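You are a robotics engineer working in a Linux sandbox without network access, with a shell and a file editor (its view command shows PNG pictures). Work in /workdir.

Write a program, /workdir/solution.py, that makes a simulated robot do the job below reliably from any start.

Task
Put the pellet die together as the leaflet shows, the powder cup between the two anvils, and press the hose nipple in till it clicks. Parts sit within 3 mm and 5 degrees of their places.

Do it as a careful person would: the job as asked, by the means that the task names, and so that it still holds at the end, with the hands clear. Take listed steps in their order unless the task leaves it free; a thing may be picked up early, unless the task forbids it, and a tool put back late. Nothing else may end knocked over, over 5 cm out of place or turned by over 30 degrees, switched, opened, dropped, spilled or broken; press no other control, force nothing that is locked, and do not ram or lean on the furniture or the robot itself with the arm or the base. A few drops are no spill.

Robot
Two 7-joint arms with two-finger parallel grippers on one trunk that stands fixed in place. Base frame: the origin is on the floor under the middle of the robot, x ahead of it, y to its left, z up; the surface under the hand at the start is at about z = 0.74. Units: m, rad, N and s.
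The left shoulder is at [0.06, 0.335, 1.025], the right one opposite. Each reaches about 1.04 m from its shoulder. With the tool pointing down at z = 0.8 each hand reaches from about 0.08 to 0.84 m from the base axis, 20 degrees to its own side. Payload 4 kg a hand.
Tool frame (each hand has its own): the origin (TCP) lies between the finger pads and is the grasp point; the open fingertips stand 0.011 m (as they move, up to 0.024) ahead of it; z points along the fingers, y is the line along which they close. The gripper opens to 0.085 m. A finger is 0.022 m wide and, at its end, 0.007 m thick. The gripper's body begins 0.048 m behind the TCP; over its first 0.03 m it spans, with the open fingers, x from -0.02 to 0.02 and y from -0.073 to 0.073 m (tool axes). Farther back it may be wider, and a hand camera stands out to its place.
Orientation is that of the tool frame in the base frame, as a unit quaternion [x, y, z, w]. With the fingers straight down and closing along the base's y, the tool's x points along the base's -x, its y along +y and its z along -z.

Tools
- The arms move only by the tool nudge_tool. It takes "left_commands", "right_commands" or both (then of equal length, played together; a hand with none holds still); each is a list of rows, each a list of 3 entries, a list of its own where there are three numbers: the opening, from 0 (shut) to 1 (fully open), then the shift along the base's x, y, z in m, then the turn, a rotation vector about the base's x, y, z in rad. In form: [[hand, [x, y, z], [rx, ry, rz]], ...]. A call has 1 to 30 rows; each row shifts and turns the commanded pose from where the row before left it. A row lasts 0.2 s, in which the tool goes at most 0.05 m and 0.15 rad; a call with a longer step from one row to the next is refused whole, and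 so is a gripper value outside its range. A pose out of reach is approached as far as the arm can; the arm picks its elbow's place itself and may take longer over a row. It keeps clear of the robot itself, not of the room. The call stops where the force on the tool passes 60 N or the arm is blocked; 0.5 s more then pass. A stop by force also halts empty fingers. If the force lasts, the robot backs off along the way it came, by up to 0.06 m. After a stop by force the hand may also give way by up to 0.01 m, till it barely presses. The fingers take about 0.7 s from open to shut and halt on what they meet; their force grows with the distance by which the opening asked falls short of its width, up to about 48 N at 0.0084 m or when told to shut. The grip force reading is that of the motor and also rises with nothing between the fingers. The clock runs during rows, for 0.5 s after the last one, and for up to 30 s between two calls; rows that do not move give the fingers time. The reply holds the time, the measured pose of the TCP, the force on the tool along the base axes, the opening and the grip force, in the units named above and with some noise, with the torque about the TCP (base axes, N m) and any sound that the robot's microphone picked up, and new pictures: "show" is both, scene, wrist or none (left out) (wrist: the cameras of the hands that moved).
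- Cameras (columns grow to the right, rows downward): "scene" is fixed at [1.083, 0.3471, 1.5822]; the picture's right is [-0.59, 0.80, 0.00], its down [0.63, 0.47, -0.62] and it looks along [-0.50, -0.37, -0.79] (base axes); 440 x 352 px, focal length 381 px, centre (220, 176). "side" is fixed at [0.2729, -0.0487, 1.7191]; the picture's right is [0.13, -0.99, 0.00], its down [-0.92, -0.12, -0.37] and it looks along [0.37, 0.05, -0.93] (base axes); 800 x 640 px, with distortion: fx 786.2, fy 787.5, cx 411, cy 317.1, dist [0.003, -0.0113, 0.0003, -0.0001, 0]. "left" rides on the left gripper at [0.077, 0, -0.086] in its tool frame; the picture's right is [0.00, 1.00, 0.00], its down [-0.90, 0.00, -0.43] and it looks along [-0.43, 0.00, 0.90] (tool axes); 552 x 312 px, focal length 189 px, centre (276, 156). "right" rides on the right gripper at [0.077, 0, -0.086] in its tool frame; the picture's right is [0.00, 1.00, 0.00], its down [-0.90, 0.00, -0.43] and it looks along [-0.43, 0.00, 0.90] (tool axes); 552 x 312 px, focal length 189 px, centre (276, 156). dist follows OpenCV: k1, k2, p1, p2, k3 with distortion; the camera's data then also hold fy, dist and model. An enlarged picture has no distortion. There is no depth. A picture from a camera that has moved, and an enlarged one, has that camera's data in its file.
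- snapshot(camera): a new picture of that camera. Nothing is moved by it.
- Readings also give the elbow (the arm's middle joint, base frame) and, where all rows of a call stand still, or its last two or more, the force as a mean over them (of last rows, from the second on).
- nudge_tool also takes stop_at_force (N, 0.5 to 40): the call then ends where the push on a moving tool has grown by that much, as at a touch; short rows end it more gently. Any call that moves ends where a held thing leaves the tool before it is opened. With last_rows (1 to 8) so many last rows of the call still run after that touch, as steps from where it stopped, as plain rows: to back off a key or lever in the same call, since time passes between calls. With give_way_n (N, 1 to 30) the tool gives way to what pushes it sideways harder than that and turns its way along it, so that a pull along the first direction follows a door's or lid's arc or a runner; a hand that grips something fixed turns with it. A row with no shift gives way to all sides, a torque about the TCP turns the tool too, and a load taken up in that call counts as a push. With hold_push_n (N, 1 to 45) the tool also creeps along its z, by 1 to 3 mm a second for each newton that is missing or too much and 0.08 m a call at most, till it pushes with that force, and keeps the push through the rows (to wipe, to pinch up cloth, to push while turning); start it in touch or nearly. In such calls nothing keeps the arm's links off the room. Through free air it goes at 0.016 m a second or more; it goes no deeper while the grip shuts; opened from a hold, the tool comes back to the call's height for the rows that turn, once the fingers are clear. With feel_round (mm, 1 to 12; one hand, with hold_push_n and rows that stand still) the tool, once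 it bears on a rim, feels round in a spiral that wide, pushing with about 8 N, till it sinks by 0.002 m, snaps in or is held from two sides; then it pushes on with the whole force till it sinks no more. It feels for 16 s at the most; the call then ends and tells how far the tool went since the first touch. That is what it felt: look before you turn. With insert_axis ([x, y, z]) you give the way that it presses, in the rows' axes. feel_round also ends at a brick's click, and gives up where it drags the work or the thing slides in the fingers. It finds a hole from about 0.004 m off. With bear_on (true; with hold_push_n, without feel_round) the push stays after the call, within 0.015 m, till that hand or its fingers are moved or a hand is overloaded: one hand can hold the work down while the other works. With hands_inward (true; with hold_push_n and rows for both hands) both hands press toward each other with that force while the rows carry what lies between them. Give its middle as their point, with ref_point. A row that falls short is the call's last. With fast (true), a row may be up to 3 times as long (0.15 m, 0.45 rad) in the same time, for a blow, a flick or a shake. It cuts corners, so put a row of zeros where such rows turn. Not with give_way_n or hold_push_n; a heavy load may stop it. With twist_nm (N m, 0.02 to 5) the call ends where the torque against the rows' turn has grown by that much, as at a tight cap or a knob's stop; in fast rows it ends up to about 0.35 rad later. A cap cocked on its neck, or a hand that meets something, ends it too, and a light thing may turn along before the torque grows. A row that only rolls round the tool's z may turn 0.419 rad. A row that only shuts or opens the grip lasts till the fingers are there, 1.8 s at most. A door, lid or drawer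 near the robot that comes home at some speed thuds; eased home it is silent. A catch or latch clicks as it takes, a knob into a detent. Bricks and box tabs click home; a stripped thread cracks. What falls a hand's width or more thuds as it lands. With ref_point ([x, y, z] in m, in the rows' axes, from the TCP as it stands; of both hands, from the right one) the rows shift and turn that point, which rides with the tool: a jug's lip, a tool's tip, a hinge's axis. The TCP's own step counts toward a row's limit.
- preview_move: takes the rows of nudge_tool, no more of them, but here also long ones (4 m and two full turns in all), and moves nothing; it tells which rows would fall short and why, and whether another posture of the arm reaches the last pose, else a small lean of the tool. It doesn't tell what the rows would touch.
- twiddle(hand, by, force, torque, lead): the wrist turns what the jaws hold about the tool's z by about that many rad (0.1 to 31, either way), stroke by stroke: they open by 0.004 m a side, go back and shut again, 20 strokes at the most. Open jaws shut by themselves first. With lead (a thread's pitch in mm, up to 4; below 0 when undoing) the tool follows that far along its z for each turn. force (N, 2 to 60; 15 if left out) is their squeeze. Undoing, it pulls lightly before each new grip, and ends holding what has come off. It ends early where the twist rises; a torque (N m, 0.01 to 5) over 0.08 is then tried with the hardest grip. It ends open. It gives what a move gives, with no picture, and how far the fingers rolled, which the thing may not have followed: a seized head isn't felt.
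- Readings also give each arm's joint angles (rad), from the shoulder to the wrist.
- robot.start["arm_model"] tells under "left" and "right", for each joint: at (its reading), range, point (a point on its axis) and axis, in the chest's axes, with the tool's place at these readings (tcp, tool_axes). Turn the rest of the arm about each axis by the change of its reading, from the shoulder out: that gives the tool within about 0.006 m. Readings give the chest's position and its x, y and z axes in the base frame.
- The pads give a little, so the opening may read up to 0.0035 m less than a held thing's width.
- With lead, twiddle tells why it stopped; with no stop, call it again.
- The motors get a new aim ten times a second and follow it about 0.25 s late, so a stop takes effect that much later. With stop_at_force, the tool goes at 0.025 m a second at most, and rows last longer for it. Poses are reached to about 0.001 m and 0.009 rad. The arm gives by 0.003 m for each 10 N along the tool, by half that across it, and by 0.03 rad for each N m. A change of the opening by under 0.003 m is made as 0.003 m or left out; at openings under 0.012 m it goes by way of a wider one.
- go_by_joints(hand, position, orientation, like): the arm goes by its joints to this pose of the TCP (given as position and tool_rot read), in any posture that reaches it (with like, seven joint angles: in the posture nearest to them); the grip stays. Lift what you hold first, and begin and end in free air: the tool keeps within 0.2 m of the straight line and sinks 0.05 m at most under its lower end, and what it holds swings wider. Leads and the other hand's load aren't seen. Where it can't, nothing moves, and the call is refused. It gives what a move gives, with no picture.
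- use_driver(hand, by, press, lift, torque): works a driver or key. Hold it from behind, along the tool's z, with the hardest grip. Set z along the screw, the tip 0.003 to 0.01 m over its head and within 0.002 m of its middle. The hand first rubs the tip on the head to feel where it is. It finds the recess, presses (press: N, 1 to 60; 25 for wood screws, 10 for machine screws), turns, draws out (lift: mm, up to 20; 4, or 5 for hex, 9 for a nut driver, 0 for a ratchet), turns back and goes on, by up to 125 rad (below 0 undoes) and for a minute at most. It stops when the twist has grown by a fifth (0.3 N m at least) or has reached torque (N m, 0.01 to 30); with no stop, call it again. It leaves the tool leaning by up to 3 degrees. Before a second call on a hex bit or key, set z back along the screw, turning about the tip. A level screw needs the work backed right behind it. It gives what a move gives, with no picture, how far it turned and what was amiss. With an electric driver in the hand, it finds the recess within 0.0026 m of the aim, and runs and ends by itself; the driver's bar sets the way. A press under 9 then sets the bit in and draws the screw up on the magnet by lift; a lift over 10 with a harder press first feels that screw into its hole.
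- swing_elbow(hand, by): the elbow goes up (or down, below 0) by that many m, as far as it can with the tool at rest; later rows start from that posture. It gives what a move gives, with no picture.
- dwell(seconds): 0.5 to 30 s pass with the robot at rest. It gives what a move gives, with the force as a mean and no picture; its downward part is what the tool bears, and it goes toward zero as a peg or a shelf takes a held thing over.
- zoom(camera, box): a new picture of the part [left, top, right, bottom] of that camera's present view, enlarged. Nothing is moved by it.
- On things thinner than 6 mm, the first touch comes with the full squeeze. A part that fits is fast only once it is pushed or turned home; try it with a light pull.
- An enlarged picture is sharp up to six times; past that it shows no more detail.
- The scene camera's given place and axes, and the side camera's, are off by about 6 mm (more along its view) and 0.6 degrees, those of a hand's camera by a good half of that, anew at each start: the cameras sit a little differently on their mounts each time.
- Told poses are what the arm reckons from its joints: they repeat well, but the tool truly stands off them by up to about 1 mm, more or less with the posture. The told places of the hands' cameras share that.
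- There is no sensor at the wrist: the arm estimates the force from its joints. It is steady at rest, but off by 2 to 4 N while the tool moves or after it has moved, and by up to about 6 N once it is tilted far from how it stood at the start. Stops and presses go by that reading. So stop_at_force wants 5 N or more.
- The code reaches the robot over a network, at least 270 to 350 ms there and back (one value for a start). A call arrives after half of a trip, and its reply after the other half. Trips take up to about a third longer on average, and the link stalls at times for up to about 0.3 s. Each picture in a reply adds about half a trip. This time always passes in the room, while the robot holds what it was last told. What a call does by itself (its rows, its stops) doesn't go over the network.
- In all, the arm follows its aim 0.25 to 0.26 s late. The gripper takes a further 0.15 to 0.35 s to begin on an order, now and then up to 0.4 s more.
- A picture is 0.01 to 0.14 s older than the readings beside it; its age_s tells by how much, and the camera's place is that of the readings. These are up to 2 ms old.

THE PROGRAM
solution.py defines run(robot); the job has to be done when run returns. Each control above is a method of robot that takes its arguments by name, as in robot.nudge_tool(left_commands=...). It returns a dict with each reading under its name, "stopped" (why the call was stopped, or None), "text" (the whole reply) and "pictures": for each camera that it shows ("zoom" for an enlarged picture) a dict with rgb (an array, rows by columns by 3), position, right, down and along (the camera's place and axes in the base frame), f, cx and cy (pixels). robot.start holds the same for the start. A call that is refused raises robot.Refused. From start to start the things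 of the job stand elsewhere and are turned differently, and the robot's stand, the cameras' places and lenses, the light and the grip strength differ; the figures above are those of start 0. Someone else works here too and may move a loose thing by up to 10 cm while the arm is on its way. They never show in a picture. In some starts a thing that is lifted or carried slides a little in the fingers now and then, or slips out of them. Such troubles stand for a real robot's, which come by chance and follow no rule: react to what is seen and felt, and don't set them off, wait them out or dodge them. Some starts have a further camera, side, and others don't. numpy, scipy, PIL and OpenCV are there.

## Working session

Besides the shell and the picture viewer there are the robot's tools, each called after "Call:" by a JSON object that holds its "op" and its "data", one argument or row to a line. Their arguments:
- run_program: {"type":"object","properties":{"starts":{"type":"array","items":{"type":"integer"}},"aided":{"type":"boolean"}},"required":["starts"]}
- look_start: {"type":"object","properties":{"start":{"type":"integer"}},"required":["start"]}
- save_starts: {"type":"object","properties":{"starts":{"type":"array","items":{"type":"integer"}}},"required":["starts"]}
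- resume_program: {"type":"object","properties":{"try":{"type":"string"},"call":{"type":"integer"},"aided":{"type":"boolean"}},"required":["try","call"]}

Start 0 reads:
clock: 0.0
left_position: [0.5257, 0.1364, 0.9915]
left_tool_rot: [0.0, 1.0, 0.0, 0.0]
left_contact_force: [0.0, 0.0, 0.0]
left_torque: [0.0, 0.0, 0.0]
left_opening: 0.0852
left_grip_force: 0.0
left_joint angles: [0.026, 0.588, -0.635, 1.346, 0.347, 1.319, 2.473]
left_elbow: [0.2898, 0.3301, 1.377]
right_position: [0.4782, -0.2593, 1.06]
right_tool_rot: [0.0, 1.0, 0.001, 0.001]
right_contact_force: [0.0, 0.0, 0.0]
right_torque: [0.0, 0.0, 0.0]
right_opening: 0.0852
right_grip_force: 0.1
right_joint angles: [-0.602, 0.585, -1.325, 1.459, 0.565, 1.529, 2.44]
right_elbow: [0.2419, -0.4671, 1.3788]
chest position: [0.0001, -0.0001, 1.0247]
chest axes: [[1.0, 0.0, 0.0], [0.0, 1.0, 0.0], [0.0, 0.0, 1.0]]
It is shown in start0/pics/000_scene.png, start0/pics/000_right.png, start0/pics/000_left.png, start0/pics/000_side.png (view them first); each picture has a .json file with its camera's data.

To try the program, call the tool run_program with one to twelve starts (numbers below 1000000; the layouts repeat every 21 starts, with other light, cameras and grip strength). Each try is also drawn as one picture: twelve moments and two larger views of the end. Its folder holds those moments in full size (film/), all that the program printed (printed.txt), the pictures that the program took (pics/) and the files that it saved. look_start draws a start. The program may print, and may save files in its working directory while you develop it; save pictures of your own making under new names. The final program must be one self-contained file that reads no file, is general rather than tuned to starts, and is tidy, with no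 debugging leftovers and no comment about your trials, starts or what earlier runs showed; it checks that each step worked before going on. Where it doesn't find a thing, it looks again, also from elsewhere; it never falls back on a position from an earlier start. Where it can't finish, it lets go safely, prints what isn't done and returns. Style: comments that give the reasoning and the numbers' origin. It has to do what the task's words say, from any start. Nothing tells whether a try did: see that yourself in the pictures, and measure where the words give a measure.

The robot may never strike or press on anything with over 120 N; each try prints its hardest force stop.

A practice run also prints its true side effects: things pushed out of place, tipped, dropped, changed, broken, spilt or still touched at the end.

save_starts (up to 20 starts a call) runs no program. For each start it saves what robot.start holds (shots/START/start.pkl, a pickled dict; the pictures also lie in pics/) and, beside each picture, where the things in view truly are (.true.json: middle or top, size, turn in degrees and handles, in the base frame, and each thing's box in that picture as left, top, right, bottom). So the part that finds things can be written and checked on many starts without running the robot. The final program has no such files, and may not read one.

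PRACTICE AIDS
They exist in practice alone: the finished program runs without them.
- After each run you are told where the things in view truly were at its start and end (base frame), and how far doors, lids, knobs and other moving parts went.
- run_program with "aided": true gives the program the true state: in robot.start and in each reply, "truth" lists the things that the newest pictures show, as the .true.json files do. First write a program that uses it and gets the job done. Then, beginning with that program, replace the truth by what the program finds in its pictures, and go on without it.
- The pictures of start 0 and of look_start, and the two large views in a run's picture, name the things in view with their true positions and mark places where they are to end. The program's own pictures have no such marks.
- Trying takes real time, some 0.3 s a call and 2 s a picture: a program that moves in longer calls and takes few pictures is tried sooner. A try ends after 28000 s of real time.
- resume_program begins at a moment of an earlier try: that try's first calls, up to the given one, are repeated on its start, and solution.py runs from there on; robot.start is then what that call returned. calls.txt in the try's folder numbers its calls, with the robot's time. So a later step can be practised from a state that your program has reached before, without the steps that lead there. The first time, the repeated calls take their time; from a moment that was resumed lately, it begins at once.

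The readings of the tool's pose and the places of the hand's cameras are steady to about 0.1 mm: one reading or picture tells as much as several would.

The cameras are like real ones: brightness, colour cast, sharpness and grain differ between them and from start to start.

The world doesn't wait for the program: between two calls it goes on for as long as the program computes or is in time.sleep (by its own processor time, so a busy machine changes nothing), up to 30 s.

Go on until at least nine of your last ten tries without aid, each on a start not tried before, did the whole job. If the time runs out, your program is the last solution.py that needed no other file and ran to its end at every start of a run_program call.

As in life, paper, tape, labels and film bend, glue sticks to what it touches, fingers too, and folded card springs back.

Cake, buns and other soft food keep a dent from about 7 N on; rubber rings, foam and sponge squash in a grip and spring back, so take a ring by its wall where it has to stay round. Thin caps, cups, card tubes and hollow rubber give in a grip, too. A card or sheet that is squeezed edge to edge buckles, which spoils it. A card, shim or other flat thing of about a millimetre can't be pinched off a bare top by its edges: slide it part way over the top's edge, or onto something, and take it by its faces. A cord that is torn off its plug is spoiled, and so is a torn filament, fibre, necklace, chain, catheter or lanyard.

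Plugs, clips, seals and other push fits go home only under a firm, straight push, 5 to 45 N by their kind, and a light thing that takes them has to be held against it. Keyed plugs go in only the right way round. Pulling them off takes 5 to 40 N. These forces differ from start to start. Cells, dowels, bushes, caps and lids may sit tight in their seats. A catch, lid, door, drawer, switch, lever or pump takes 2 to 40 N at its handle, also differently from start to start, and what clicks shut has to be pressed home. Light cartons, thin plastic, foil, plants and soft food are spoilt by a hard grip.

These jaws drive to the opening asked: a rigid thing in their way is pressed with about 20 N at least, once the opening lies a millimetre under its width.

```bash
cd /workdir; ls -laR . | head -50; cat start0/pics/*.json; nproc; free -g; python3 -V
```

```text
.:
total 16
drwxr-xr-x  4 agent agent 4096 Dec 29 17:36 .
drwxr-xr-x 22 root  root  4096 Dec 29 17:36 ..
drwxr-xr-x  2 agent agent 4096 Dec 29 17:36 pics
drwxr-xr-x  3 agent agent 4096 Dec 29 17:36 start0

./pics:
total 8
drwxr-xr-x 2 agent agent 4096 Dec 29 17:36 .
drwxr-xr-x 4 agent agent 4096 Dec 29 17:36 ..

./start0:
total 12
drwxr-xr-x 3 agent agent 4096 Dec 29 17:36 .
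drwxr-xr-x 4 agent agent 4096 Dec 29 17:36 ..
drwxr-xr-x 2 agent agent 4096 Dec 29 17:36 pics

./start0/pics:
total 1300
drwxr-xr-x 2 agent agent   4096 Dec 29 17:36 .
drwxr-xr-x 3 agent agent   4096 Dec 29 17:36 ..
-rw-r--r-- 1 agent agent    195 Jan  1  1970 000_left.json
-rw-r--r-- 1 agent agent 210861 Jan  1  1970 000_left.png
-rw-r--r-- 1 agent agent    195 Jan  1  1970 000_right.json
-rw-r--r-- 1 agent agent 215046 Jan  1  1970 000_right.png
-rw-r--r-- 1 agent agent    194 Jan  1  1970 000_scene.json
-rw-r--r-- 1 agent agent 260828 Jan  1  1970 000_scene.png
-rw-r--r-- 1 agent agent    274 Jan  1  1970 000_side.json
-rw-r--r-- 1 agent agent 612525 Jan  1  1970 000_side.png
{"position": [0.4489, 0.1362, 1.0779], "right": [-0.0008, 1.0, 0.0002], "down": [0.9026, 0.0007, 0.4303], "along": [0.4303, 0.0005, -0.9026], "f": 189.3, "cx": 276.0, "cy": 156.0, "age_s": 0.102}{"position": [0.4014, -0.2594, 1.146], "right": [0.0004, 1.0, 0.0015], "down": [0.9017, -0.0009, 0.4324], "along": [0.4324, 0.0012, -0.9017], "f": 189.3, "cx": 276.0, "cy": 156.0, "age_s": 0.127}{"position": [1.083, 0.3471, 1.5822], "right": [-0.5936, 0.8048, 0.0], "down": [0.6345, 0.468, -0.6151], "along": [-0.4951, -0.3651, -0.7884], "f": 380.9, "cx": 220.0, "cy": 176.0, "age_s": 0.1}{"position": [0.2729, -0.0487, 1.7191], "right": [0.1264, -0.992, 0.0], "down": [-0.92, -0.1172, -0.3741], "along": [0.3711, 0.0473, -0.9274], "f": 786.2, "cx": 411.0, "cy": 317.1, "fy": 787.5, "dist": [0.003, -0.0113, 0.0003, -0.0001, 0], "model": "radial", "age_s": 0.103}2
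               total        used        free      shared  buff/cache   available
Mem:               3           0           3           0           0           3
Swap:              0           0           0
Python 3.13.15
```

View /workdir/start0/pics/000_scene.png

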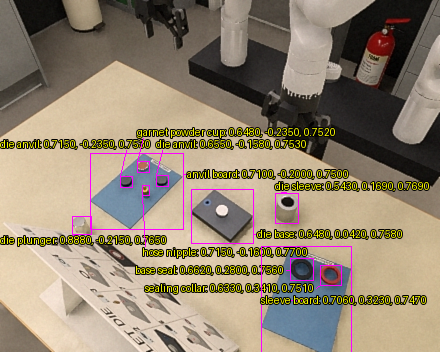

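View /workdir/start0/pics/000_side.png

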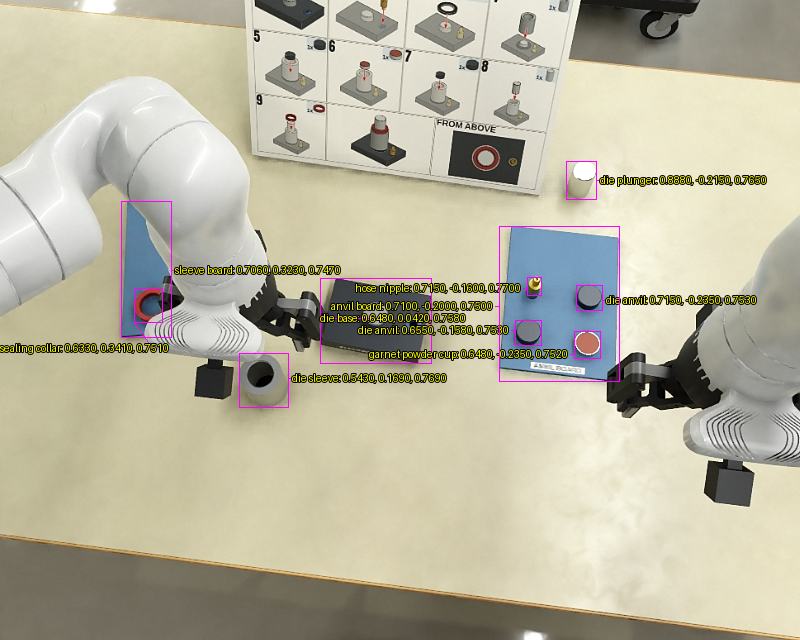

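View /workdir/start0/pics/000_left.png

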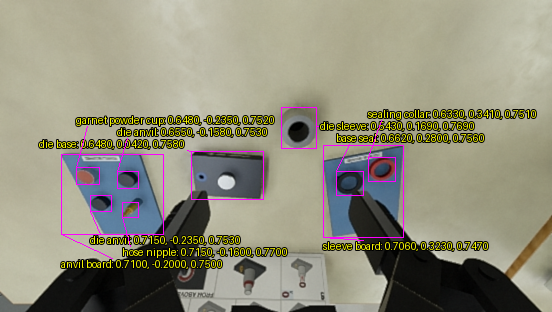

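View /workdir/start0/pics/000_right.png

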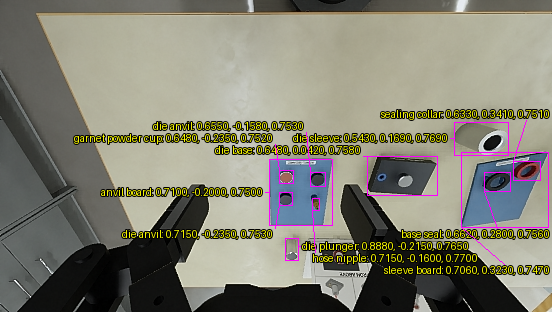

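Call:
{"op": "save_starts", "data": {
  "starts": [0,1,2,3,4,5,6,7,8,9,10,11,12,13,14,15,16,17,18,19]
}}

```text
shots/0: start.pkl, pics/000_scene.true.json, pics/000_right.true.json, pics/000_left.true.json, pics/000_side.true.json
shots/1: start.pkl, pics/000_scene.true.json, pics/000_right.true.json, pics/000_left.true.json, pics/000_side.true.json
shots/2: start.pkl, pics/000_scene.true.json, pics/000_right.true.json, pics/000_left.true.json, pics/000_side.true.json
shots/3: start.pkl, pics/000_scene.true.json, pics/000_right.true.json, pics/000_left.true.json, pics/000_side.true.json
shots/4: start.pkl, pics/000_scene.true.json, pics/000_right.true.json, pics/000_left.true.json, pics/000_side.true.json
shots/5: start.pkl, pics/000_scene.true.json, pics/000_right.true.json, pics/000_left.true.json, pics/000_side.true.json
shots/6: start.pkl, pics/000_scene.true.json, pics/000_right.true.json, pics/000_left.true.json, pics/000_side.true.json
shots/7: start.pkl, pics/000_scene.true.json, pics/000_right.true.json, pics/000_left.true.json, pics/000_side.true.json
shots/8: start.pkl, pics/000_scene.true.json, pics/000_right.true.json, pics/000_left.true.json, pics/000_side.true.json
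shots/9: start.pkl, pics/000_scene.true.json, pics/000_right.true.json, pics/000_left.true.json, pics/000_side.true.json
shots/10: start.pkl, pics/000_scene.true.json, pics/000_right.true.json, pics/000_left.true.json, pics/000_side.true.json
shots/11: start.pkl, pics/000_scene.true.json, pics/000_right.true.json, pics/000_left.true.json, pics/000_side.true.json
shots/12: start.pkl, pics/000_scene.true.json, pics/000_right.true.json, pics/000_left.true.json, pics/000_side.true.json
shots/13: start.pkl, pics/000_scene.true.json, pics/000_right.true.json, pics/000_left.true.json, pics/000_side.true.json
shots/14: start.pkl, pics/000_scene.true.json, pics/000_right.true.json, pics/000_left.true.json, pics/000_side.true.json
shots/15: start.pkl, pics/000_scene.true.json, pics/000_right.true.json, pics/000_left.true.json, pics/000_side.true.json
shots/16: start.pkl, pics/000_scene.true.json, pics/000_right.true.json, pics/000_left.true.json, pics/000_side.true.json
shots/17: start.pkl, pics/000_scene.true.json, pics/000_right.true.json, pics/000_left.true.json, pics/000_side.true.json
shots/18: start.pkl, pics/000_scene.true.json, pics/000_right.true.json, pics/000_left.true.json, pics/000_side.true.json
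shots/19: start.pkl, pics/000_scene.true.json, pics/000_right.true.json, pics/000_left.true.json, pics/000_side.true.json
```

Call:
{"op": "save_starts", "data": {
  "starts": [20,21,22,23,24,25,26,27,28,29,30,31,32,33,34,35,36,37,38,39]
}}

```text
shots/20: start.pkl, pics/000_scene.true.json, pics/000_right.true.json, pics/000_left.true.json, pics/000_side.true.json
shots/21: start.pkl, pics/000_scene.true.json, pics/000_right.true.json, pics/000_left.true.json, pics/000_side.true.json
shots/22: start.pkl, pics/000_scene.true.json, pics/000_right.true.json, pics/000_left.true.json, pics/000_side.true.json
shots/23: start.pkl, pics/000_scene.true.json, pics/000_right.true.json, pics/000_left.true.json, pics/000_side.true.json
shots/24: start.pkl, pics/000_scene.true.json, pics/000_right.true.json, pics/000_left.true.json, pics/000_side.true.json
shots/25: start.pkl, pics/000_scene.true.json, pics/000_right.true.json, pics/000_left.true.json, pics/000_side.true.json
shots/26: start.pkl, pics/000_scene.true.json, pics/000_right.true.json, pics/000_left.true.json, pics/000_side.true.json
shots/27: start.pkl, pics/000_scene.true.json, pics/000_right.true.json, pics/000_left.true.json, pics/000_side.true.json
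shots/28: start.pkl, pics/000_scene.true.json, pics/000_right.true.json, pics/000_left.true.json, pics/000_side.true.json
shots/29: start.pkl, pics/000_scene.true.json, pics/000_right.true.json, pics/000_left.true.json, pics/000_side.true.json
shots/30: start.pkl, pics/000_scene.true.json, pics/000_right.true.json, pics/000_left.true.json, pics/000_side.true.json
shots/31: start.pkl, pics/000_scene.true.json, pics/000_right.true.json, pics/000_left.true.json, pics/000_side.true.json
shots/32: start.pkl, pics/000_scene.true.json, pics/000_right.true.json, pics/000_left.true.json, pics/000_side.true.json
shots/33: start.pkl, pics/000_scene.true.json, pics/000_right.true.json, pics/000_left.true.json, pics/000_side.true.json
shots/34: start.pkl, pics/000_scene.true.json, pics/000_right.true.json, pics/000_left.true.json, pics/000_side.true.json
shots/35: start.pkl, pics/000_scene.true.json, pics/000_right.true.json, pics/000_left.true.json, pics/000_side.true.json
shots/36: start.pkl, pics/000_scene.true.json, pics/000_right.true.json, pics/000_left.true.json, pics/000_side.true.json
shots/37: start.pkl, pics/000_scene.true.json, pics/000_right.true.json, pics/000_left.true.json, pics/000_side.true.json
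shots/38: start.pkl, pics/000_scene.true.json, pics/000_right.true.json, pics/000_left.true.json, pics/000_side.true.json
shots/39: start.pkl, pics/000_scene.true.json, pics/000_right.true.json, pics/000_left.true.json, pics/000_side.true.json
```

```bash
cd /workdir; ls shots/0 shots/0/pics; cat shots/0/pics/000_scene.true.json; echo; python3 -c "
import pickle
s=pickle.load(open('shots/0/start.pkl','rb'))
for k,v in s.items():
    if k=='pictures':
        for c,p in v.items(): print(c,{a:(b.shape if a=='rgb' else b) for a,b in p.items()})
    else: print(k,v)
"; pip list 2>/dev/null
```

```text
shots/0:
pics
start.pkl

shots/0/pics:
000_left.json
000_left.png
000_left.true.json
000_right.json
000_right.png
000_right.true.json
000_scene.json
000_scene.png
000_scene.true.json
000_side.json
000_side.png
000_side.true.json
{"time_s": 0.0, "things": [{"name": "die base", "centre": [0.648, 0.042, 0.758], "size": [0.13, 0.09, 0.036], "yaw": -94.0, "tilt": 0, "foot_top_z": [0.74, 0.776], "box": [191, 189, 253, 243]}, {"name": "base seal", "centre": [0.662, 0.28, 0.756], "size": [0.052, 0.052, 0.005], "yaw": -77.0, "tilt": 0, "foot_top_z": [0.754, 0.759], "box": [290, 258, 313, 280]}, {"name": "die sleeve", "centre": [0.543, 0.169, 0.769], "size": [0.052, 0.052, 0.058], "yaw": 107.0, "tilt": 0, "foot_top_z": [0.74, 0.798], "box": [275, 193, 298, 223]}, {"name": "sealing collar", "centre": [0.633, 0.341, 0.751], "size": [0.046, 0.046, 0.01], "yaw": -68.0, "tilt": 0, "foot_top_z": [0.746, 0.756], "box": [320, 265, 341, 285]}, {"name": "die anvil", "centre": [0.655, -0.158, 0.753], "size": [0.032, 0.032, 0.014], "yaw": -90.0, "tilt": 0, "foot_top_z": [0.746, 0.76], "box": [156, 175, 168, 186]}, {"name": "die anvil", "centre": [0.715, -0.235, 0.753], "size": [0.032, 0.032, 0.014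], "yaw": -90.0, "tilt": 0, "foot_top_z": [0.746, 0.76], "box": [120, 176, 132, 187]}, {"name": "garnet powder cup", "centre": [0.648, -0.235, 0.752], "size": [0.032, 0.032, 0.012], "yaw": -90.0, "tilt": 0, "foot_top_z": [0.746, 0.758], "box": [137, 161, 149, 172]}, {"name": "die plunger", "centre": [0.888, -0.215, 0.765], "size": [0.032, 0.032, 0.05], "yaw": 54.0, "tilt": 0, "foot_top_z": [0.74, 0.79], "box": [72, 216, 91, 234]}, {"name": "hose nipple", "centre": [0.715, -0.16, 0.77], "size": [0.016, 0.016, 0.041], "yaw": -90.0, "tilt": 0, "foot_top_z": [0.75, 0.791], "box": [142, 185, 149, 195]}, {"name": "sleeve board", "centre": [0.706, 0.323, 0.747], "size": [0.15, 0.21, 0.014], "yaw": -77.0, "tilt": 0, "foot_top_z": [0.74, 0.754], "box": [261, 246, 351, 352]}, {"name": "anvil board", "centre": [0.71, -0.2, 0.75], "size": [0.15, 0.21, 0.02], "yaw": -90.0, "tilt": 0, "foot_top_z": [0.74, 0.76], "box": [90, 153, 183, 229]}]}
stopped None
text clock: 0.0
left_position: [0.5257, 0.1364, 0.9915]
left_tool_rot: [0.0, 1.0, 0.0, 0.0]
left_contact_force: [0.0, 0.0, 0.0]
left_torque: [0.0, 0.0, 0.0]
left_opening: 0.0852
left_grip_force: 0.0
left_joint angles: [0.026, 0.588, -0.635, 1.346, 0.347, 1.319, 2.473]
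left_elbow: [0.2898, 0.3301, 1.377]
right_position: [0.4782, -0.2593, 1.06]
right_tool_rot: [0.0, 1.0, 0.001, 0.001]
right_contact_force: [0.0, 0.0, 0.0]
right_torque: [0.0, 0.0, 0.0]
right_opening: 0.0852
right_grip_force: 0.1
right_joint angles: [-0.602, 0.585, -1.325, 1.459, 0.565, 1.529, 2.44]
right_elbow: [0.2419, -0.4671, 1.3788]
chest position: [0.0001, -0.0001, 1.0247]
chest axes: [[1.0, 0.0, 0.0], [0.0, 1.0, 0.0], [0.0, 0.0, 1.0]]
clock 0.0
left_position [0.5257, 0.1364, 0.9915]
left_tool_rot [0.0, 1.0, 0.0, 0.0]
left_contact_force [0.0, 0.0, 0.0]
left_torque [0.0, 0.0, 0.0]
left_opening 0.0852
left_grip_force 0.0
left_joint angles [0.026, 0.588, -0.635, 1.346, 0.347, 1.319, 2.473]
left_elbow [0.2898, 0.3301, 1.377]
right_position [0.4782, -0.2593, 1.06]
right_tool_rot [0.0, 1.0, 0.001, 0.001]
right_contact_force [0.0, 0.0, 0.0]
right_torque [0.0, 0.0, 0.0]
right_opening 0.0852
right_grip_force 0.1
right_joint angles [-0.602, 0.585, -1.325, 1.459, 0.565, 1.529, 2.44]
right_elbow [0.2419, -0.4671, 1.3788]
chest position [0.0001, -0.0001, 1.0247]
chest axes [[1.0, 0.0, 0.0], [0.0, 1.0, 0.0], [0.0, 0.0, 1.0]]
scene {'position': array([1.083 , 0.3471, 1.5822]), 'right': array([-0.5936,  0.8048,  0.    ]), 'down': array([ 0.6345,  0.468 , -0.6151]), 'along': array([-0.4951, -0.3651, -0.7884]), 'f': 380.9, 'cx': 220.0, 'cy': 176.0, 'age_s': 0.1, 'rgb': (352, 440, 3)}
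right {'position': array([ 0.4014, -0.2594,  1.146 ]), 'right': array([4.0e-04, 1.0e+00, 1.5e-03]), 'down': array([ 9.017e-01, -9.000e-04,  4.324e-01]), 'along': array([ 0.4324,  0.0012, -0.9017]), 'f': 189.3, 'cx': 276.0, 'cy': 156.0, 'age_s': 0.127, 'rgb': (312, 552, 3)}
left {'position': array([0.4489, 0.1362, 1.0779]), 'right': array([-8.e-04,  1.e+00,  2.e-04]), 'down': array([9.026e-01, 7.000e-04, 4.303e-01]), 'along': array([ 4.303e-01,  5.000e-04, -9.026e-01]), 'f': 189.3, 'cx': 276.0, 'cy': 156.0, 'age_s': 0.102, 'rgb': (312, 552, 3)}
side {'position': array([ 0.2729, -0.0487,  1.7191]), 'right': array([ 0.1264, -0.992 ,  0.    ]), 'down': array([-0.92  , -0.1172, -0.3741]), 'along': array([ 0.3711,  0.0473, -0.9274]), 'f': 786.2, 'cx': 411.0, 'cy': 317.1, 'fy': 787.5, 'dist': array([ 0.003 , -0.0113,  0.0003, -0.0001,  0.    ]), 'model': 'radial', 'age_s': 0.103, 'rgb': (640, 800, 3)}
arm_model {'left': {'at': [0.02688, 0.58783, -0.63617, 1.34547, 0.34662, 1.31929, 2.47348], 'range': [[-3.05433, 3.05433], [-2.19911, 2.19911], [-3.05433, 3.05433], [0.03491, 2.53073], [-3.05433, 3.05433], [-2.04204, 2.04204], [-3.05433, 3.05433]], 'point': [[0.06, 0.33, -0.1284], [0.0601, 0.3354, 0.0], [0.1769, 0.3386, 0.1751], [0.2903, 0.3304, 0.3522], [0.4455, 0.2004, 0.3025], [0.526, 0.1367, 0.2761], [0.5258, 0.1366, 0.1086]], 'axis': [[0.0, 0.0, -1.0], [0.0268, 0.9996, 0.0], [0.5544, -0.0149, 0.8321], [0.5158, 0.7908, -0.3295], [0.7605, -0.5997, -0.2489], [0.6191, 0.7853, -0.0004], [-0.0003, -0.0002, -1.0]], 'slides': [False, False, False, False, False, False, False], 'tcp': [0.5257, 0.1365, -0.0334], 'tool_axes': [[-1.0, -0.0005, 0.0003], [-0.0005, 1.0, -0.0002], [-0.0003, -0.0002, -1.0]]}, 'right': {'at': [-0.60144, 0.58503, -1.32418, 1.45892, 0.56601, 1.52821, 2.43962], 'range':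 [[-3.05433, 3.05433], [-2.19911, 2.19911], [-3.05433, 3.05433], [0.03491, 2.53073], [-3.05433, 3.05433], [-2.04204, 2.04204], [-3.05433, 3.05433]], 'point': [[0.06, -0.33, -0.1284], [0.057, -0.3344, 0.0], [0.1491, -0.4054, 0.1754], [0.2416, -0.467, 0.3542], [0.3972, -0.3283, 0.3491], [0.4779, -0.2598, 0.3447], [0.478, -0.2595, 0.1773]], 'axis': [[0.0, 0.0, 1.0], [0.5659, 0.8245, 0.0], [-0.4553, 0.3125, -0.8337], [-0.5284, 0.6588, 0.5355], [-0.7629, -0.6452, 0.0409], [-0.6458, 0.7635, -0.0003], [-0.0015, -0.0009, 1.0]], 'slides': [False, False, False, False, False, False, False], 'tcp': [0.4783, -0.2594, 0.0352], 'tool_axes': [[-1.0, 0.0, -0.0015], [0.0, 1.0, 0.0009], [0.0015, 0.0009, -1.0]]}}
```

```bash
cd /workdir; cat > lst.py <<'E'
import json,glob,pickle,sys
for s in range(int(sys.argv[1]),int(sys.argv[2])):
    th={}
    for f in glob.glob(f'shots/{s}/pics/*.true.json'):
        for t in json.load(open(f))['things']:
            th[(t['name'],tuple(t['centre']))]=t
    st=pickle.load(open(f'shots/{s}/start.pkl','rb'))
    print('START',s,list(st['pictures']),st['left_position'],st['right_position'],st['chest position'], [ (p['rgb'].shape[:2],p['f']) for p in st['pictures'].values()])
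    for k in sorted(th):
        t=th[k]; print('   %-20s'%t['name'],t['centre'],t['size'],t['yaw'],t['tilt'],t['foot_top_z'])
E
python3 lst.py 0 12
```

```text
START 0 ['scene', 'right', 'left', 'side'] [0.5257, 0.1364, 0.9915] [0.4782, -0.2593, 1.06] [0.0001, -0.0001, 1.0247] [((352, 440), 380.9), ((312, 552), 189.3), ((312, 552), 189.3), ((640, 800), 786.2)]
   anvil board          [0.71, -0.2, 0.75] [0.15, 0.21, 0.02] -90.0 0 [0.74, 0.76]
   base seal            [0.662, 0.28, 0.756] [0.052, 0.052, 0.005] -77.0 0 [0.754, 0.759]
   die anvil            [0.655, -0.158, 0.753] [0.032, 0.032, 0.014] -90.0 0 [0.746, 0.76]
   die anvil            [0.715, -0.235, 0.753] [0.032, 0.032, 0.014] -90.0 0 [0.746, 0.76]
   die base             [0.648, 0.042, 0.758] [0.13, 0.09, 0.036] -94.0 0 [0.74, 0.776]
   die plunger          [0.888, -0.215, 0.765] [0.032, 0.032, 0.05] 54.0 0 [0.74, 0.79]
   die sleeve           [0.543, 0.169, 0.769] [0.052, 0.052, 0.058] 107.0 0 [0.74, 0.798]
   garnet powder cup    [0.648, -0.235, 0.752] [0.032, 0.032, 0.012] -90.0 0 [0.746, 0.758]
   hose nipple          [0.715, -0.16, 0.77] [0.016, 0.016, 0.041] -90.0 0 [0.75, 0.791]
   sealing collar       [0.633, 0.341, 0.751] [0.046, 0.046, 0.01] -68.0 0 [0.746, 0.756]
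   sleeve board         [0.706, 0.323, 0.747] [0.15, 0.21, 0.014] -77.0 0 [0.74, 0.754]
START 1 ['scene', 'right', 'left', 'side'] [0.4515, 0.0841, 1.0753] [0.4461, -0.3109, 1.0729] [0.0, -0.0, 1.0247] [((352, 440), 438.8), ((312, 552), 189.3), ((312, 552), 189.3), ((640, 800), 872.3)]
   anvil board          [0.741, -0.301, 0.75] [0.15, 0.21, 0.02] -87.0 0 [0.74, 0.76]
   base seal            [0.7, 0.171, 0.756] [0.052, 0.052, 0.005] -77.0 0 [0.754, 0.759]
   die anvil            [0.684, -0.262, 0.753] [0.032, 0.032, 0.014] -87.0 0 [0.746, 0.76]
   die anvil            [0.748, -0.336, 0.753] [0.032, 0.032, 0.014] -87.0 0 [0.746, 0.76]
   die base             [0.71, -0.08, 0.758] [0.13, 0.09, 0.036] -101.0 0 [0.74, 0.776]
   die plunger          [0.831, -0.132, 0.765] [0.032, 0.032, 0.05] -79.0 0 [0.74, 0.79]
   die sleeve           [0.827, 0.033, 0.769] [0.052, 0.052, 0.058] -129.0 0 [0.74, 0.798]
   garnet powder cup    [0.681, -0.34, 0.752] [0.032, 0.032, 0.012] -87.0 0 [0.746, 0.758]
   hose nipple          [0.744, -0.261, 0.77] [0.016, 0.016, 0.041] -87.0 0 [0.75, 0.791]
   sealing collar       [0.771, 0.322, 0.745] [0.046, 0.046, 0.01] -11.0 0 [0.74, 0.75]
START 2 ['scene', 'right', 'left', 'side'] [0.5063, 0.1956, 1.0395] [0.4857, -0.244, 1.0065] [0.0, 0.0, 1.0249] [((352, 440), 460.7), ((312, 552), 189.3), ((312, 552), 189.3), ((640, 800), 776.4)]
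   anvil board          [0.765, -0.153, 0.75] [0.15, 0.21, 0.02] -91.0 0 [0.74, 0.76]
   base seal            [0.709, 0.309, 0.756] [0.052, 0.052, 0.005] -93.0 0 [0.754, 0.759]
   die anvil            [0.727, -0.101, 0.753] [0.032, 0.032, 0.014] 60.0 0 [0.746, 0.76]
   die anvil            [0.77, -0.188, 0.753] [0.032, 0.032, 0.014] -91.0 0 [0.746, 0.76]
   die base             [0.727, 0.058, 0.758] [0.13, 0.09, 0.036] -81.0 0 [0.74, 0.776]
   die plunger          [0.556, -0.034, 0.765] [0.032, 0.032, 0.05] -121.0 0 [0.74, 0.79]
   die sleeve           [0.691, 0.189, 0.769] [0.052, 0.052, 0.058] 179.0 0 [0.74, 0.798]
   garnet powder cup    [0.703, -0.187, 0.752] [0.032, 0.032, 0.012] -91.0 0 [0.746, 0.758]
   hose nipple          [0.771, -0.113, 0.77] [0.016, 0.016, 0.041] -91.0 0 [0.75, 0.791]
   sealing collar       [0.618, 0.22, 0.745] [0.046, 0.046, 0.01] -90.0 0 [0.74, 0.75]
   sleeve board         [0.763, 0.338, 0.747] [0.15, 0.21, 0.014] -93.0 0 [0.74, 0.754]
START 3 ['scene', 'right', 'left', 'side'] [0.4848, 0.2451, 1.0581] [0.4837, -0.2483, 1.0706] [-0.0001, 0.0, 1.0248] [((352, 440), 483.6), ((312, 552), 189.3), ((312, 552), 189.3), ((640, 800), 872.3)]
   anvil board          [0.71, -0.2, 0.75] [0.15, 0.21, 0.02] -90.0 0 [0.74, 0.76]
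   base seal            [0.652, 0.225, 0.756] [0.052, 0.052, 0.005] -84.0 0 [0.754, 0.759]
   die anvil            [0.655, -0.158, 0.753] [0.032, 0.032, 0.014] -90.0 0 [0.746, 0.76]
   die anvil            [0.715, -0.235, 0.753] [0.032, 0.032, 0.014] -90.0 0 [0.746, 0.76]
   die base             [0.713, 0.034, 0.758] [0.13, 0.09, 0.036] -67.0 0 [0.74, 0.776]
   die plunger          [0.593, -0.032, 0.765] [0.032, 0.032, 0.05] 129.0 0 [0.74, 0.79]
   die sleeve           [0.619, 0.434, 0.769] [0.052, 0.052, 0.058] 176.0 0 [0.74, 0.798]
   garnet powder cup    [0.66, -0.226, 0.752] [0.032, 0.032, 0.012] -54.0 0 [0.746, 0.758]
   hose nipple          [0.715, -0.16, 0.77] [0.016, 0.016, 0.041] -90.0 0 [0.75, 0.791]
   sealing collar       [0.793, 0.237, 0.751] [0.046, 0.046, 0.01] -135.0 0 [0.746, 0.756]
   sleeve board         [0.701, 0.262, 0.747] [0.15, 0.21, 0.014] -84.0 0 [0.74, 0.754]
START 4 ['scene', 'right', 'left', 'side'] [0.4297, 0.1637, 1.0723] [0.41, -0.2079, 1.0881] [-0.0001, 0.0, 1.0247] [((352, 440), 474.0), ((312, 552), 189.3), ((312, 552), 189.3), ((640, 800), 694.3)]
   base seal            [0.709, 0.34, 0.756] [0.052, 0.052, 0.005] -99.0 0 [0.754, 0.759]
   die anvil            [0.705, -0.108, 0.753] [0.032, 0.032, 0.014] -90.0 0 [0.746, 0.76]
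   die anvil            [0.765, -0.185, 0.753] [0.032, 0.032, 0.014] -90.0 0 [0.746, 0.76]
   die base             [0.696, 0.068, 0.758] [0.13, 0.09, 0.036] -105.0 0 [0.74, 0.776]
   die plunger          [0.811, 0.048, 0.765] [0.032, 0.032, 0.05] 121.0 0 [0.74, 0.79]
   die sleeve           [0.665, 0.216, 0.769] [0.052, 0.052, 0.058] 144.0 0 [0.74, 0.798]
   garnet powder cup    [0.679, -0.179, 0.752] [0.032, 0.032, 0.012] 103.0 0 [0.746, 0.758]
   hose nipple          [0.765, -0.11, 0.77] [0.016, 0.016, 0.041] -90.0 0 [0.75, 0.791]
   sealing collar       [0.686, 0.417, 0.751] [0.046, 0.046, 0.01] 104.0 0 [0.746, 0.756]
START 5 ['scene', 'right', 'left', 'side'] [0.448, 0.1039, 1.0739] [0.4993, -0.3467, 0.9945] [-0.0001, 0.0001, 1.0248] [((352, 440), 358.9), ((312, 552), 189.3), ((312, 552), 189.3), ((640, 800), 872.3)]
   anvil board          [0.71, -0.3, 0.75] [0.15, 0.21, 0.02] -77.0 0 [0.74, 0.76]
   base seal            [0.659, 0.191, 0.756] [0.052, 0.052, 0.005] -92.0 0 [0.754, 0.759]
   die anvil            [0.646, -0.272, 0.753] [0.032, 0.032, 0.014] -77.0 0 [0.746, 0.76]
   die anvil            [0.722, -0.333, 0.753] [0.032, 0.032, 0.014] -77.0 0 [0.746, 0.76]
   die base             [0.712, -0.081, 0.758] [0.13, 0.09, 0.036] -78.0 0 [0.74, 0.776]
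   die plunger          [0.529, -0.227, 0.765] [0.032, 0.032, 0.05] 83.0 0 [0.74, 0.79]
   die sleeve           [0.774, 0.311, 0.773] [0.052, 0.052, 0.058] 141.0 9 [0.738, 0.807]
   garnet powder cup    [0.642, -0.343, 0.752] [0.032, 0.032, 0.012] 19.0 0 [0.746, 0.758]
   hose nipple          [0.705, -0.26, 0.77] [0.016, 0.016, 0.041] -77.0 0 [0.75, 0.791]
   sealing collar       [0.588, 0.213, 0.748] [0.046, 0.046, 0.01] 164.0 8 [0.739, 0.757]
   sleeve board         [0.713, 0.221, 0.747] [0.15, 0.21, 0.014] -92.0 0 [0.74, 0.754]
START 6 ['scene', 'right', 'left', 'side'] [0.4405, 0.131, 1.0633] [0.4664, -0.2799, 1.0834] [0.0, 0.0001, 1.0248] [((352, 440), 449.2), ((312, 552), 189.3), ((312, 552), 189.3), ((640, 800), 872.3)]
   anvil board          [0.689, -0.198, 0.75] [0.15, 0.21, 0.02] -111.0 0 [0.74, 0.76]
   base seal            [0.644, 0.27, 0.756] [0.052, 0.052, 0.005] -95.0 0 [0.754, 0.759]
   die anvil            [0.653, -0.139, 0.753] [0.032, 0.032, 0.014] -111.0 0 [0.746, 0.76]
   die anvil            [0.681, -0.233, 0.753] [0.032, 0.032, 0.014] -111.0 0 [0.746, 0.76]
   die base             [0.722, 0.028, 0.758] [0.13, 0.09, 0.036] -110.0 0 [0.74, 0.776]
   die plunger          [0.67, 0.167, 0.765] [0.032, 0.032, 0.05] -34.0 0 [0.74, 0.79]
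   die sleeve           [0.576, 0.141, 0.769] [0.052, 0.052, 0.058] 165.0 0 [0.74, 0.798]
   garnet powder cup    [0.619, -0.209, 0.752] [0.032, 0.032, 0.012] -111.0 0 [0.746, 0.758]
   hose nipple          [0.709, -0.163, 0.77] [0.016, 0.016, 0.041] -111.0 0 [0.75, 0.791]
   sealing collar       [0.808, 0.309, 0.751] [0.046, 0.046, 0.01] -139.0 15 [0.737, 0.764]
   sleeve board         [0.699, 0.297, 0.747] [0.15, 0.21, 0.014] -95.0 0 [0.74, 0.754]
START 7 ['scene', 'right', 'left', 'side'] [0.5235, 0.1454, 1.0088] [0.4885, -0.2381, 1.0675] [0.0, -0.0002, 1.0246] [((352, 440), 399.4), ((312, 552), 189.3), ((312, 552), 189.3), ((640, 800), 772.3)]
   anvil board          [0.71, -0.2, 0.75] [0.15, 0.21, 0.02] -90.0 0 [0.74, 0.76]
   base seal            [0.614, 0.281, 0.756] [0.052, 0.052, 0.005] -99.0 0 [0.754, 0.759]
   die anvil            [0.651, -0.171, 0.753] [0.032, 0.032, 0.014] 59.0 0 [0.746, 0.76]
   die anvil            [0.715, -0.235, 0.753] [0.032, 0.032, 0.014] -90.0 0 [0.746, 0.76]
   die base             [0.679, 0.026, 0.758] [0.13, 0.09, 0.036] -106.0 0 [0.74, 0.776]
   die plunger          [0.527, -0.193, 0.765] [0.032, 0.032, 0.05] -160.0 0 [0.74, 0.79]
   die sleeve           [0.797, 0.15, 0.769] [0.052, 0.052, 0.058] -65.0 0 [0.74, 0.798]
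   garnet powder cup    [0.648, -0.235, 0.752] [0.032, 0.032, 0.012] -90.0 0 [0.746, 0.758]
   hose nipple          [0.715, -0.16, 0.77] [0.016, 0.016, 0.041] -90.0 0 [0.75, 0.791]
   sealing collar       [0.789, 0.39, 0.745] [0.046, 0.046, 0.01] 142.0 0 [0.74, 0.75]
   sleeve board         [0.671, 0.304, 0.747] [0.15, 0.21, 0.014] -99.0 0 [0.74, 0.754]
START 8 ['scene', 'right', 'left', 'side'] [0.4379, 0.1413, 1.0837] [0.529, -0.3797, 1.03] [-0.0, -0.0, 1.0249] [((352, 440), 483.6), ((312, 552), 189.3), ((312, 552), 189.3), ((640, 800), 574.5)]
   anvil board          [0.698, -0.252, 0.75] [0.15, 0.21, 0.02] -95.0 0 [0.74, 0.76]
   base seal            [0.674, 0.196, 0.756] [0.052, 0.052, 0.005] -96.0 0 [0.754, 0.759]
   die anvil            [0.639, -0.191, 0.753] [0.032, 0.032, 0.014] -152.0 0 [0.746, 0.76]
   die anvil            [0.7, -0.287, 0.753] [0.032, 0.032, 0.014] -95.0 0 [0.746, 0.76]
   die base             [0.655, -0.011, 0.758] [0.13, 0.09, 0.036] -61.0 0 [0.74, 0.776]
   die plunger          [0.779, -0.025, 0.765] [0.032, 0.032, 0.05] -60.0 0 [0.74, 0.79]
   die sleeve           [0.538, 0.119, 0.769] [0.052, 0.052, 0.058] 159.0 0 [0.74, 0.798]
   garnet powder cup    [0.633, -0.282, 0.752] [0.032, 0.032, 0.012] -95.0 0 [0.746, 0.758]
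   hose nipple          [0.706, -0.212, 0.77] [0.016, 0.016, 0.041] -95.0 0 [0.75, 0.791]
   sealing collar       [0.787, 0.369, 0.745] [0.046, 0.046, 0.01] -87.0 0 [0.74, 0.75]
START 9 ['scene', 'right', 'left', 'side'] [0.4398, 0.1365, 1.0544] [0.5058, -0.1981, 0.996] [0.0002, 0.0, 1.0248] [((352, 440), 374.6), ((312, 552), 189.3), ((312, 552), 189.3), ((640, 800), 872.3)]
   anvil board          [0.689, -0.201, 0.75] [0.15, 0.21, 0.02] -84.0 0 [0.74, 0.76]
   base seal            [0.648, 0.254, 0.756] [0.052, 0.052, 0.005] -91.0 0 [0.754, 0.759]
   die anvil            [0.644, -0.154, 0.753] [0.032, 0.032, 0.014] 92.0 0 [0.746, 0.76]
   die anvil            [0.697, -0.236, 0.753] [0.032, 0.032, 0.014] -84.0 0 [0.746, 0.76]
   die base             [0.685, 0.053, 0.758] [0.13, 0.09, 0.036] -93.0 0 [0.74, 0.776]
   die plunger          [0.784, -0.246, 0.771] [0.032, 0.032, 0.05] -100.0 0 [0.746, 0.796]
   die sleeve           [0.778, 0.234, 0.775] [0.052, 0.052, 0.058] -133.0 0 [0.746, 0.804]
   garnet powder cup    [0.631, -0.243, 0.752] [0.032, 0.032, 0.012] -84.0 0 [0.746, 0.758]
   hose nipple          [0.689, -0.161, 0.77] [0.016, 0.016, 0.041] -84.0 0 [0.75, 0.791]
   sealing collar       [0.616, 0.43, 0.745] [0.046, 0.046, 0.01] 13.0 0 [0.74, 0.75]
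   sleeve board         [0.701, 0.285, 0.747] [0.15, 0.21, 0.014] -91.0 0 [0.74, 0.754]
START 10 ['scene', 'right', 'left', 'side'] [0.546, 0.3078, 0.9855] [0.5118, -0.1829, 0.9995] [-0.0001, 0.0, 1.0246] [((352, 440), 384.6), ((312, 552), 189.3), ((312, 552), 189.3), ((640, 800), 730.2)]
   anvil board          [0.71, -0.1, 0.75] [0.15, 0.21, 0.02] -90.0 0 [0.74, 0.76]
   base seal            [0.632, 0.377, 0.756] [0.052, 0.052, 0.005] -88.0 0 [0.754, 0.759]
   die anvil            [0.655, -0.058, 0.753] [0.032, 0.032, 0.014] -90.0 0 [0.746, 0.76]
   die anvil            [0.715, -0.135, 0.753] [0.032, 0.032, 0.014] -90.0 0 [0.746, 0.76]
   die base             [0.694, 0.143, 0.758] [0.13, 0.09, 0.036] -88.0 0 [0.74, 0.776]
   die plunger          [0.577, -0.255, 0.765] [0.032, 0.032, 0.05] 145.0 0 [0.74, 0.79]
   die sleeve           [0.797, 0.102, 0.769] [0.052, 0.052, 0.058] 41.0 0 [0.74, 0.798]
   garnet powder cup    [0.648, -0.135, 0.752] [0.032, 0.032, 0.012] -90.0 0 [0.746, 0.758]
   hose nipple          [0.715, -0.06, 0.77] [0.016, 0.016, 0.041] -90.0 0 [0.75, 0.791]
   sealing collar       [0.556, 0.239, 0.745] [0.046, 0.046, 0.01] -87.0 0 [0.74, 0.75]
   sleeve board         [0.683, 0.411, 0.747] [0.15, 0.21, 0.014] -88.0 0 [0.74, 0.754]
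START 11 ['scene', 'right', 'left', 'side'] [0.4394, 0.136, 1.0516] [0.4863, -0.2429, 1.0484] [-0.0003, 0.0001, 1.0248] [((352, 440), 370.0), ((312, 552), 189.3), ((312, 552), 189.3), ((640, 800), 639.8)]
   anvil board          [0.695, -0.304, 0.75] [0.15, 0.21, 0.02] -96.0 0 [0.74, 0.76]
   base seal            [0.618, 0.162, 0.756] [0.052, 0.052, 0.005] -96.0 0 [0.754, 0.759]
   die anvil            [0.645, -0.257, 0.753] [0.032, 0.032, 0.014] -96.0 0 [0.746, 0.76]
   die anvil            [0.697, -0.339, 0.753] [0.032, 0.032, 0.014] -96.0 0 [0.746, 0.76]
   die base             [0.696, -0.016, 0.758] [0.13, 0.09, 0.036] -68.0 0 [0.74, 0.776]
   die plunger          [0.722, -0.169, 0.765] [0.032, 0.032, 0.05] 14.0 0 [0.74, 0.79]
   die sleeve           [0.67, 0.333, 0.769] [0.052, 0.052, 0.058] 34.0 0 [0.74, 0.798]
   garnet powder cup    [0.63, -0.332, 0.752] [0.032, 0.032, 0.012] -96.0 0 [0.746, 0.758]
   hose nipple          [0.704, -0.265, 0.77] [0.016, 0.016, 0.041] -96.0 0 [0.75, 0.791]
   sealing collar       [0.898, 0.23, 0.745] [0.046, 0.046, 0.01] 21.0 0 [0.74, 0.75]
   sleeve board         [0.673, 0.188, 0.747] [0.15, 0.21, 0.014] -96.0 0 [0.74, 0.754]
```

```bash
cd /workdir; mkdir -p v; cat > mont.py <<'E'
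import sys
from PIL import Image
out=sys.argv[1]; cols=int(sys.argv[2]); sc=float(sys.argv[3]); fs=sys.argv[4:]
ims=[Image.open(f).convert('RGB') for f in fs]
ims=[i.resize((int(i.width*sc),int(i.height*sc)),Image.LANCZOS) for i in ims]
w=max(i.width for i in ims);h=max(i.height for i in ims)
rows=(len(ims)+cols-1)//cols
M=Image.new('RGB',(w*cols,h*rows))
for k,i in enumerate(ims): M.paste(i,((k%cols)*w,(k//cols)*h))
M.save(out)
E
python3 mont.py v/a.png 4 1 $(for i in 0 1 2 3 4 5 6 7 8 9 10 11; do echo shots/$i/pics/000_scene.png; done)
```

```text
(no output)
```

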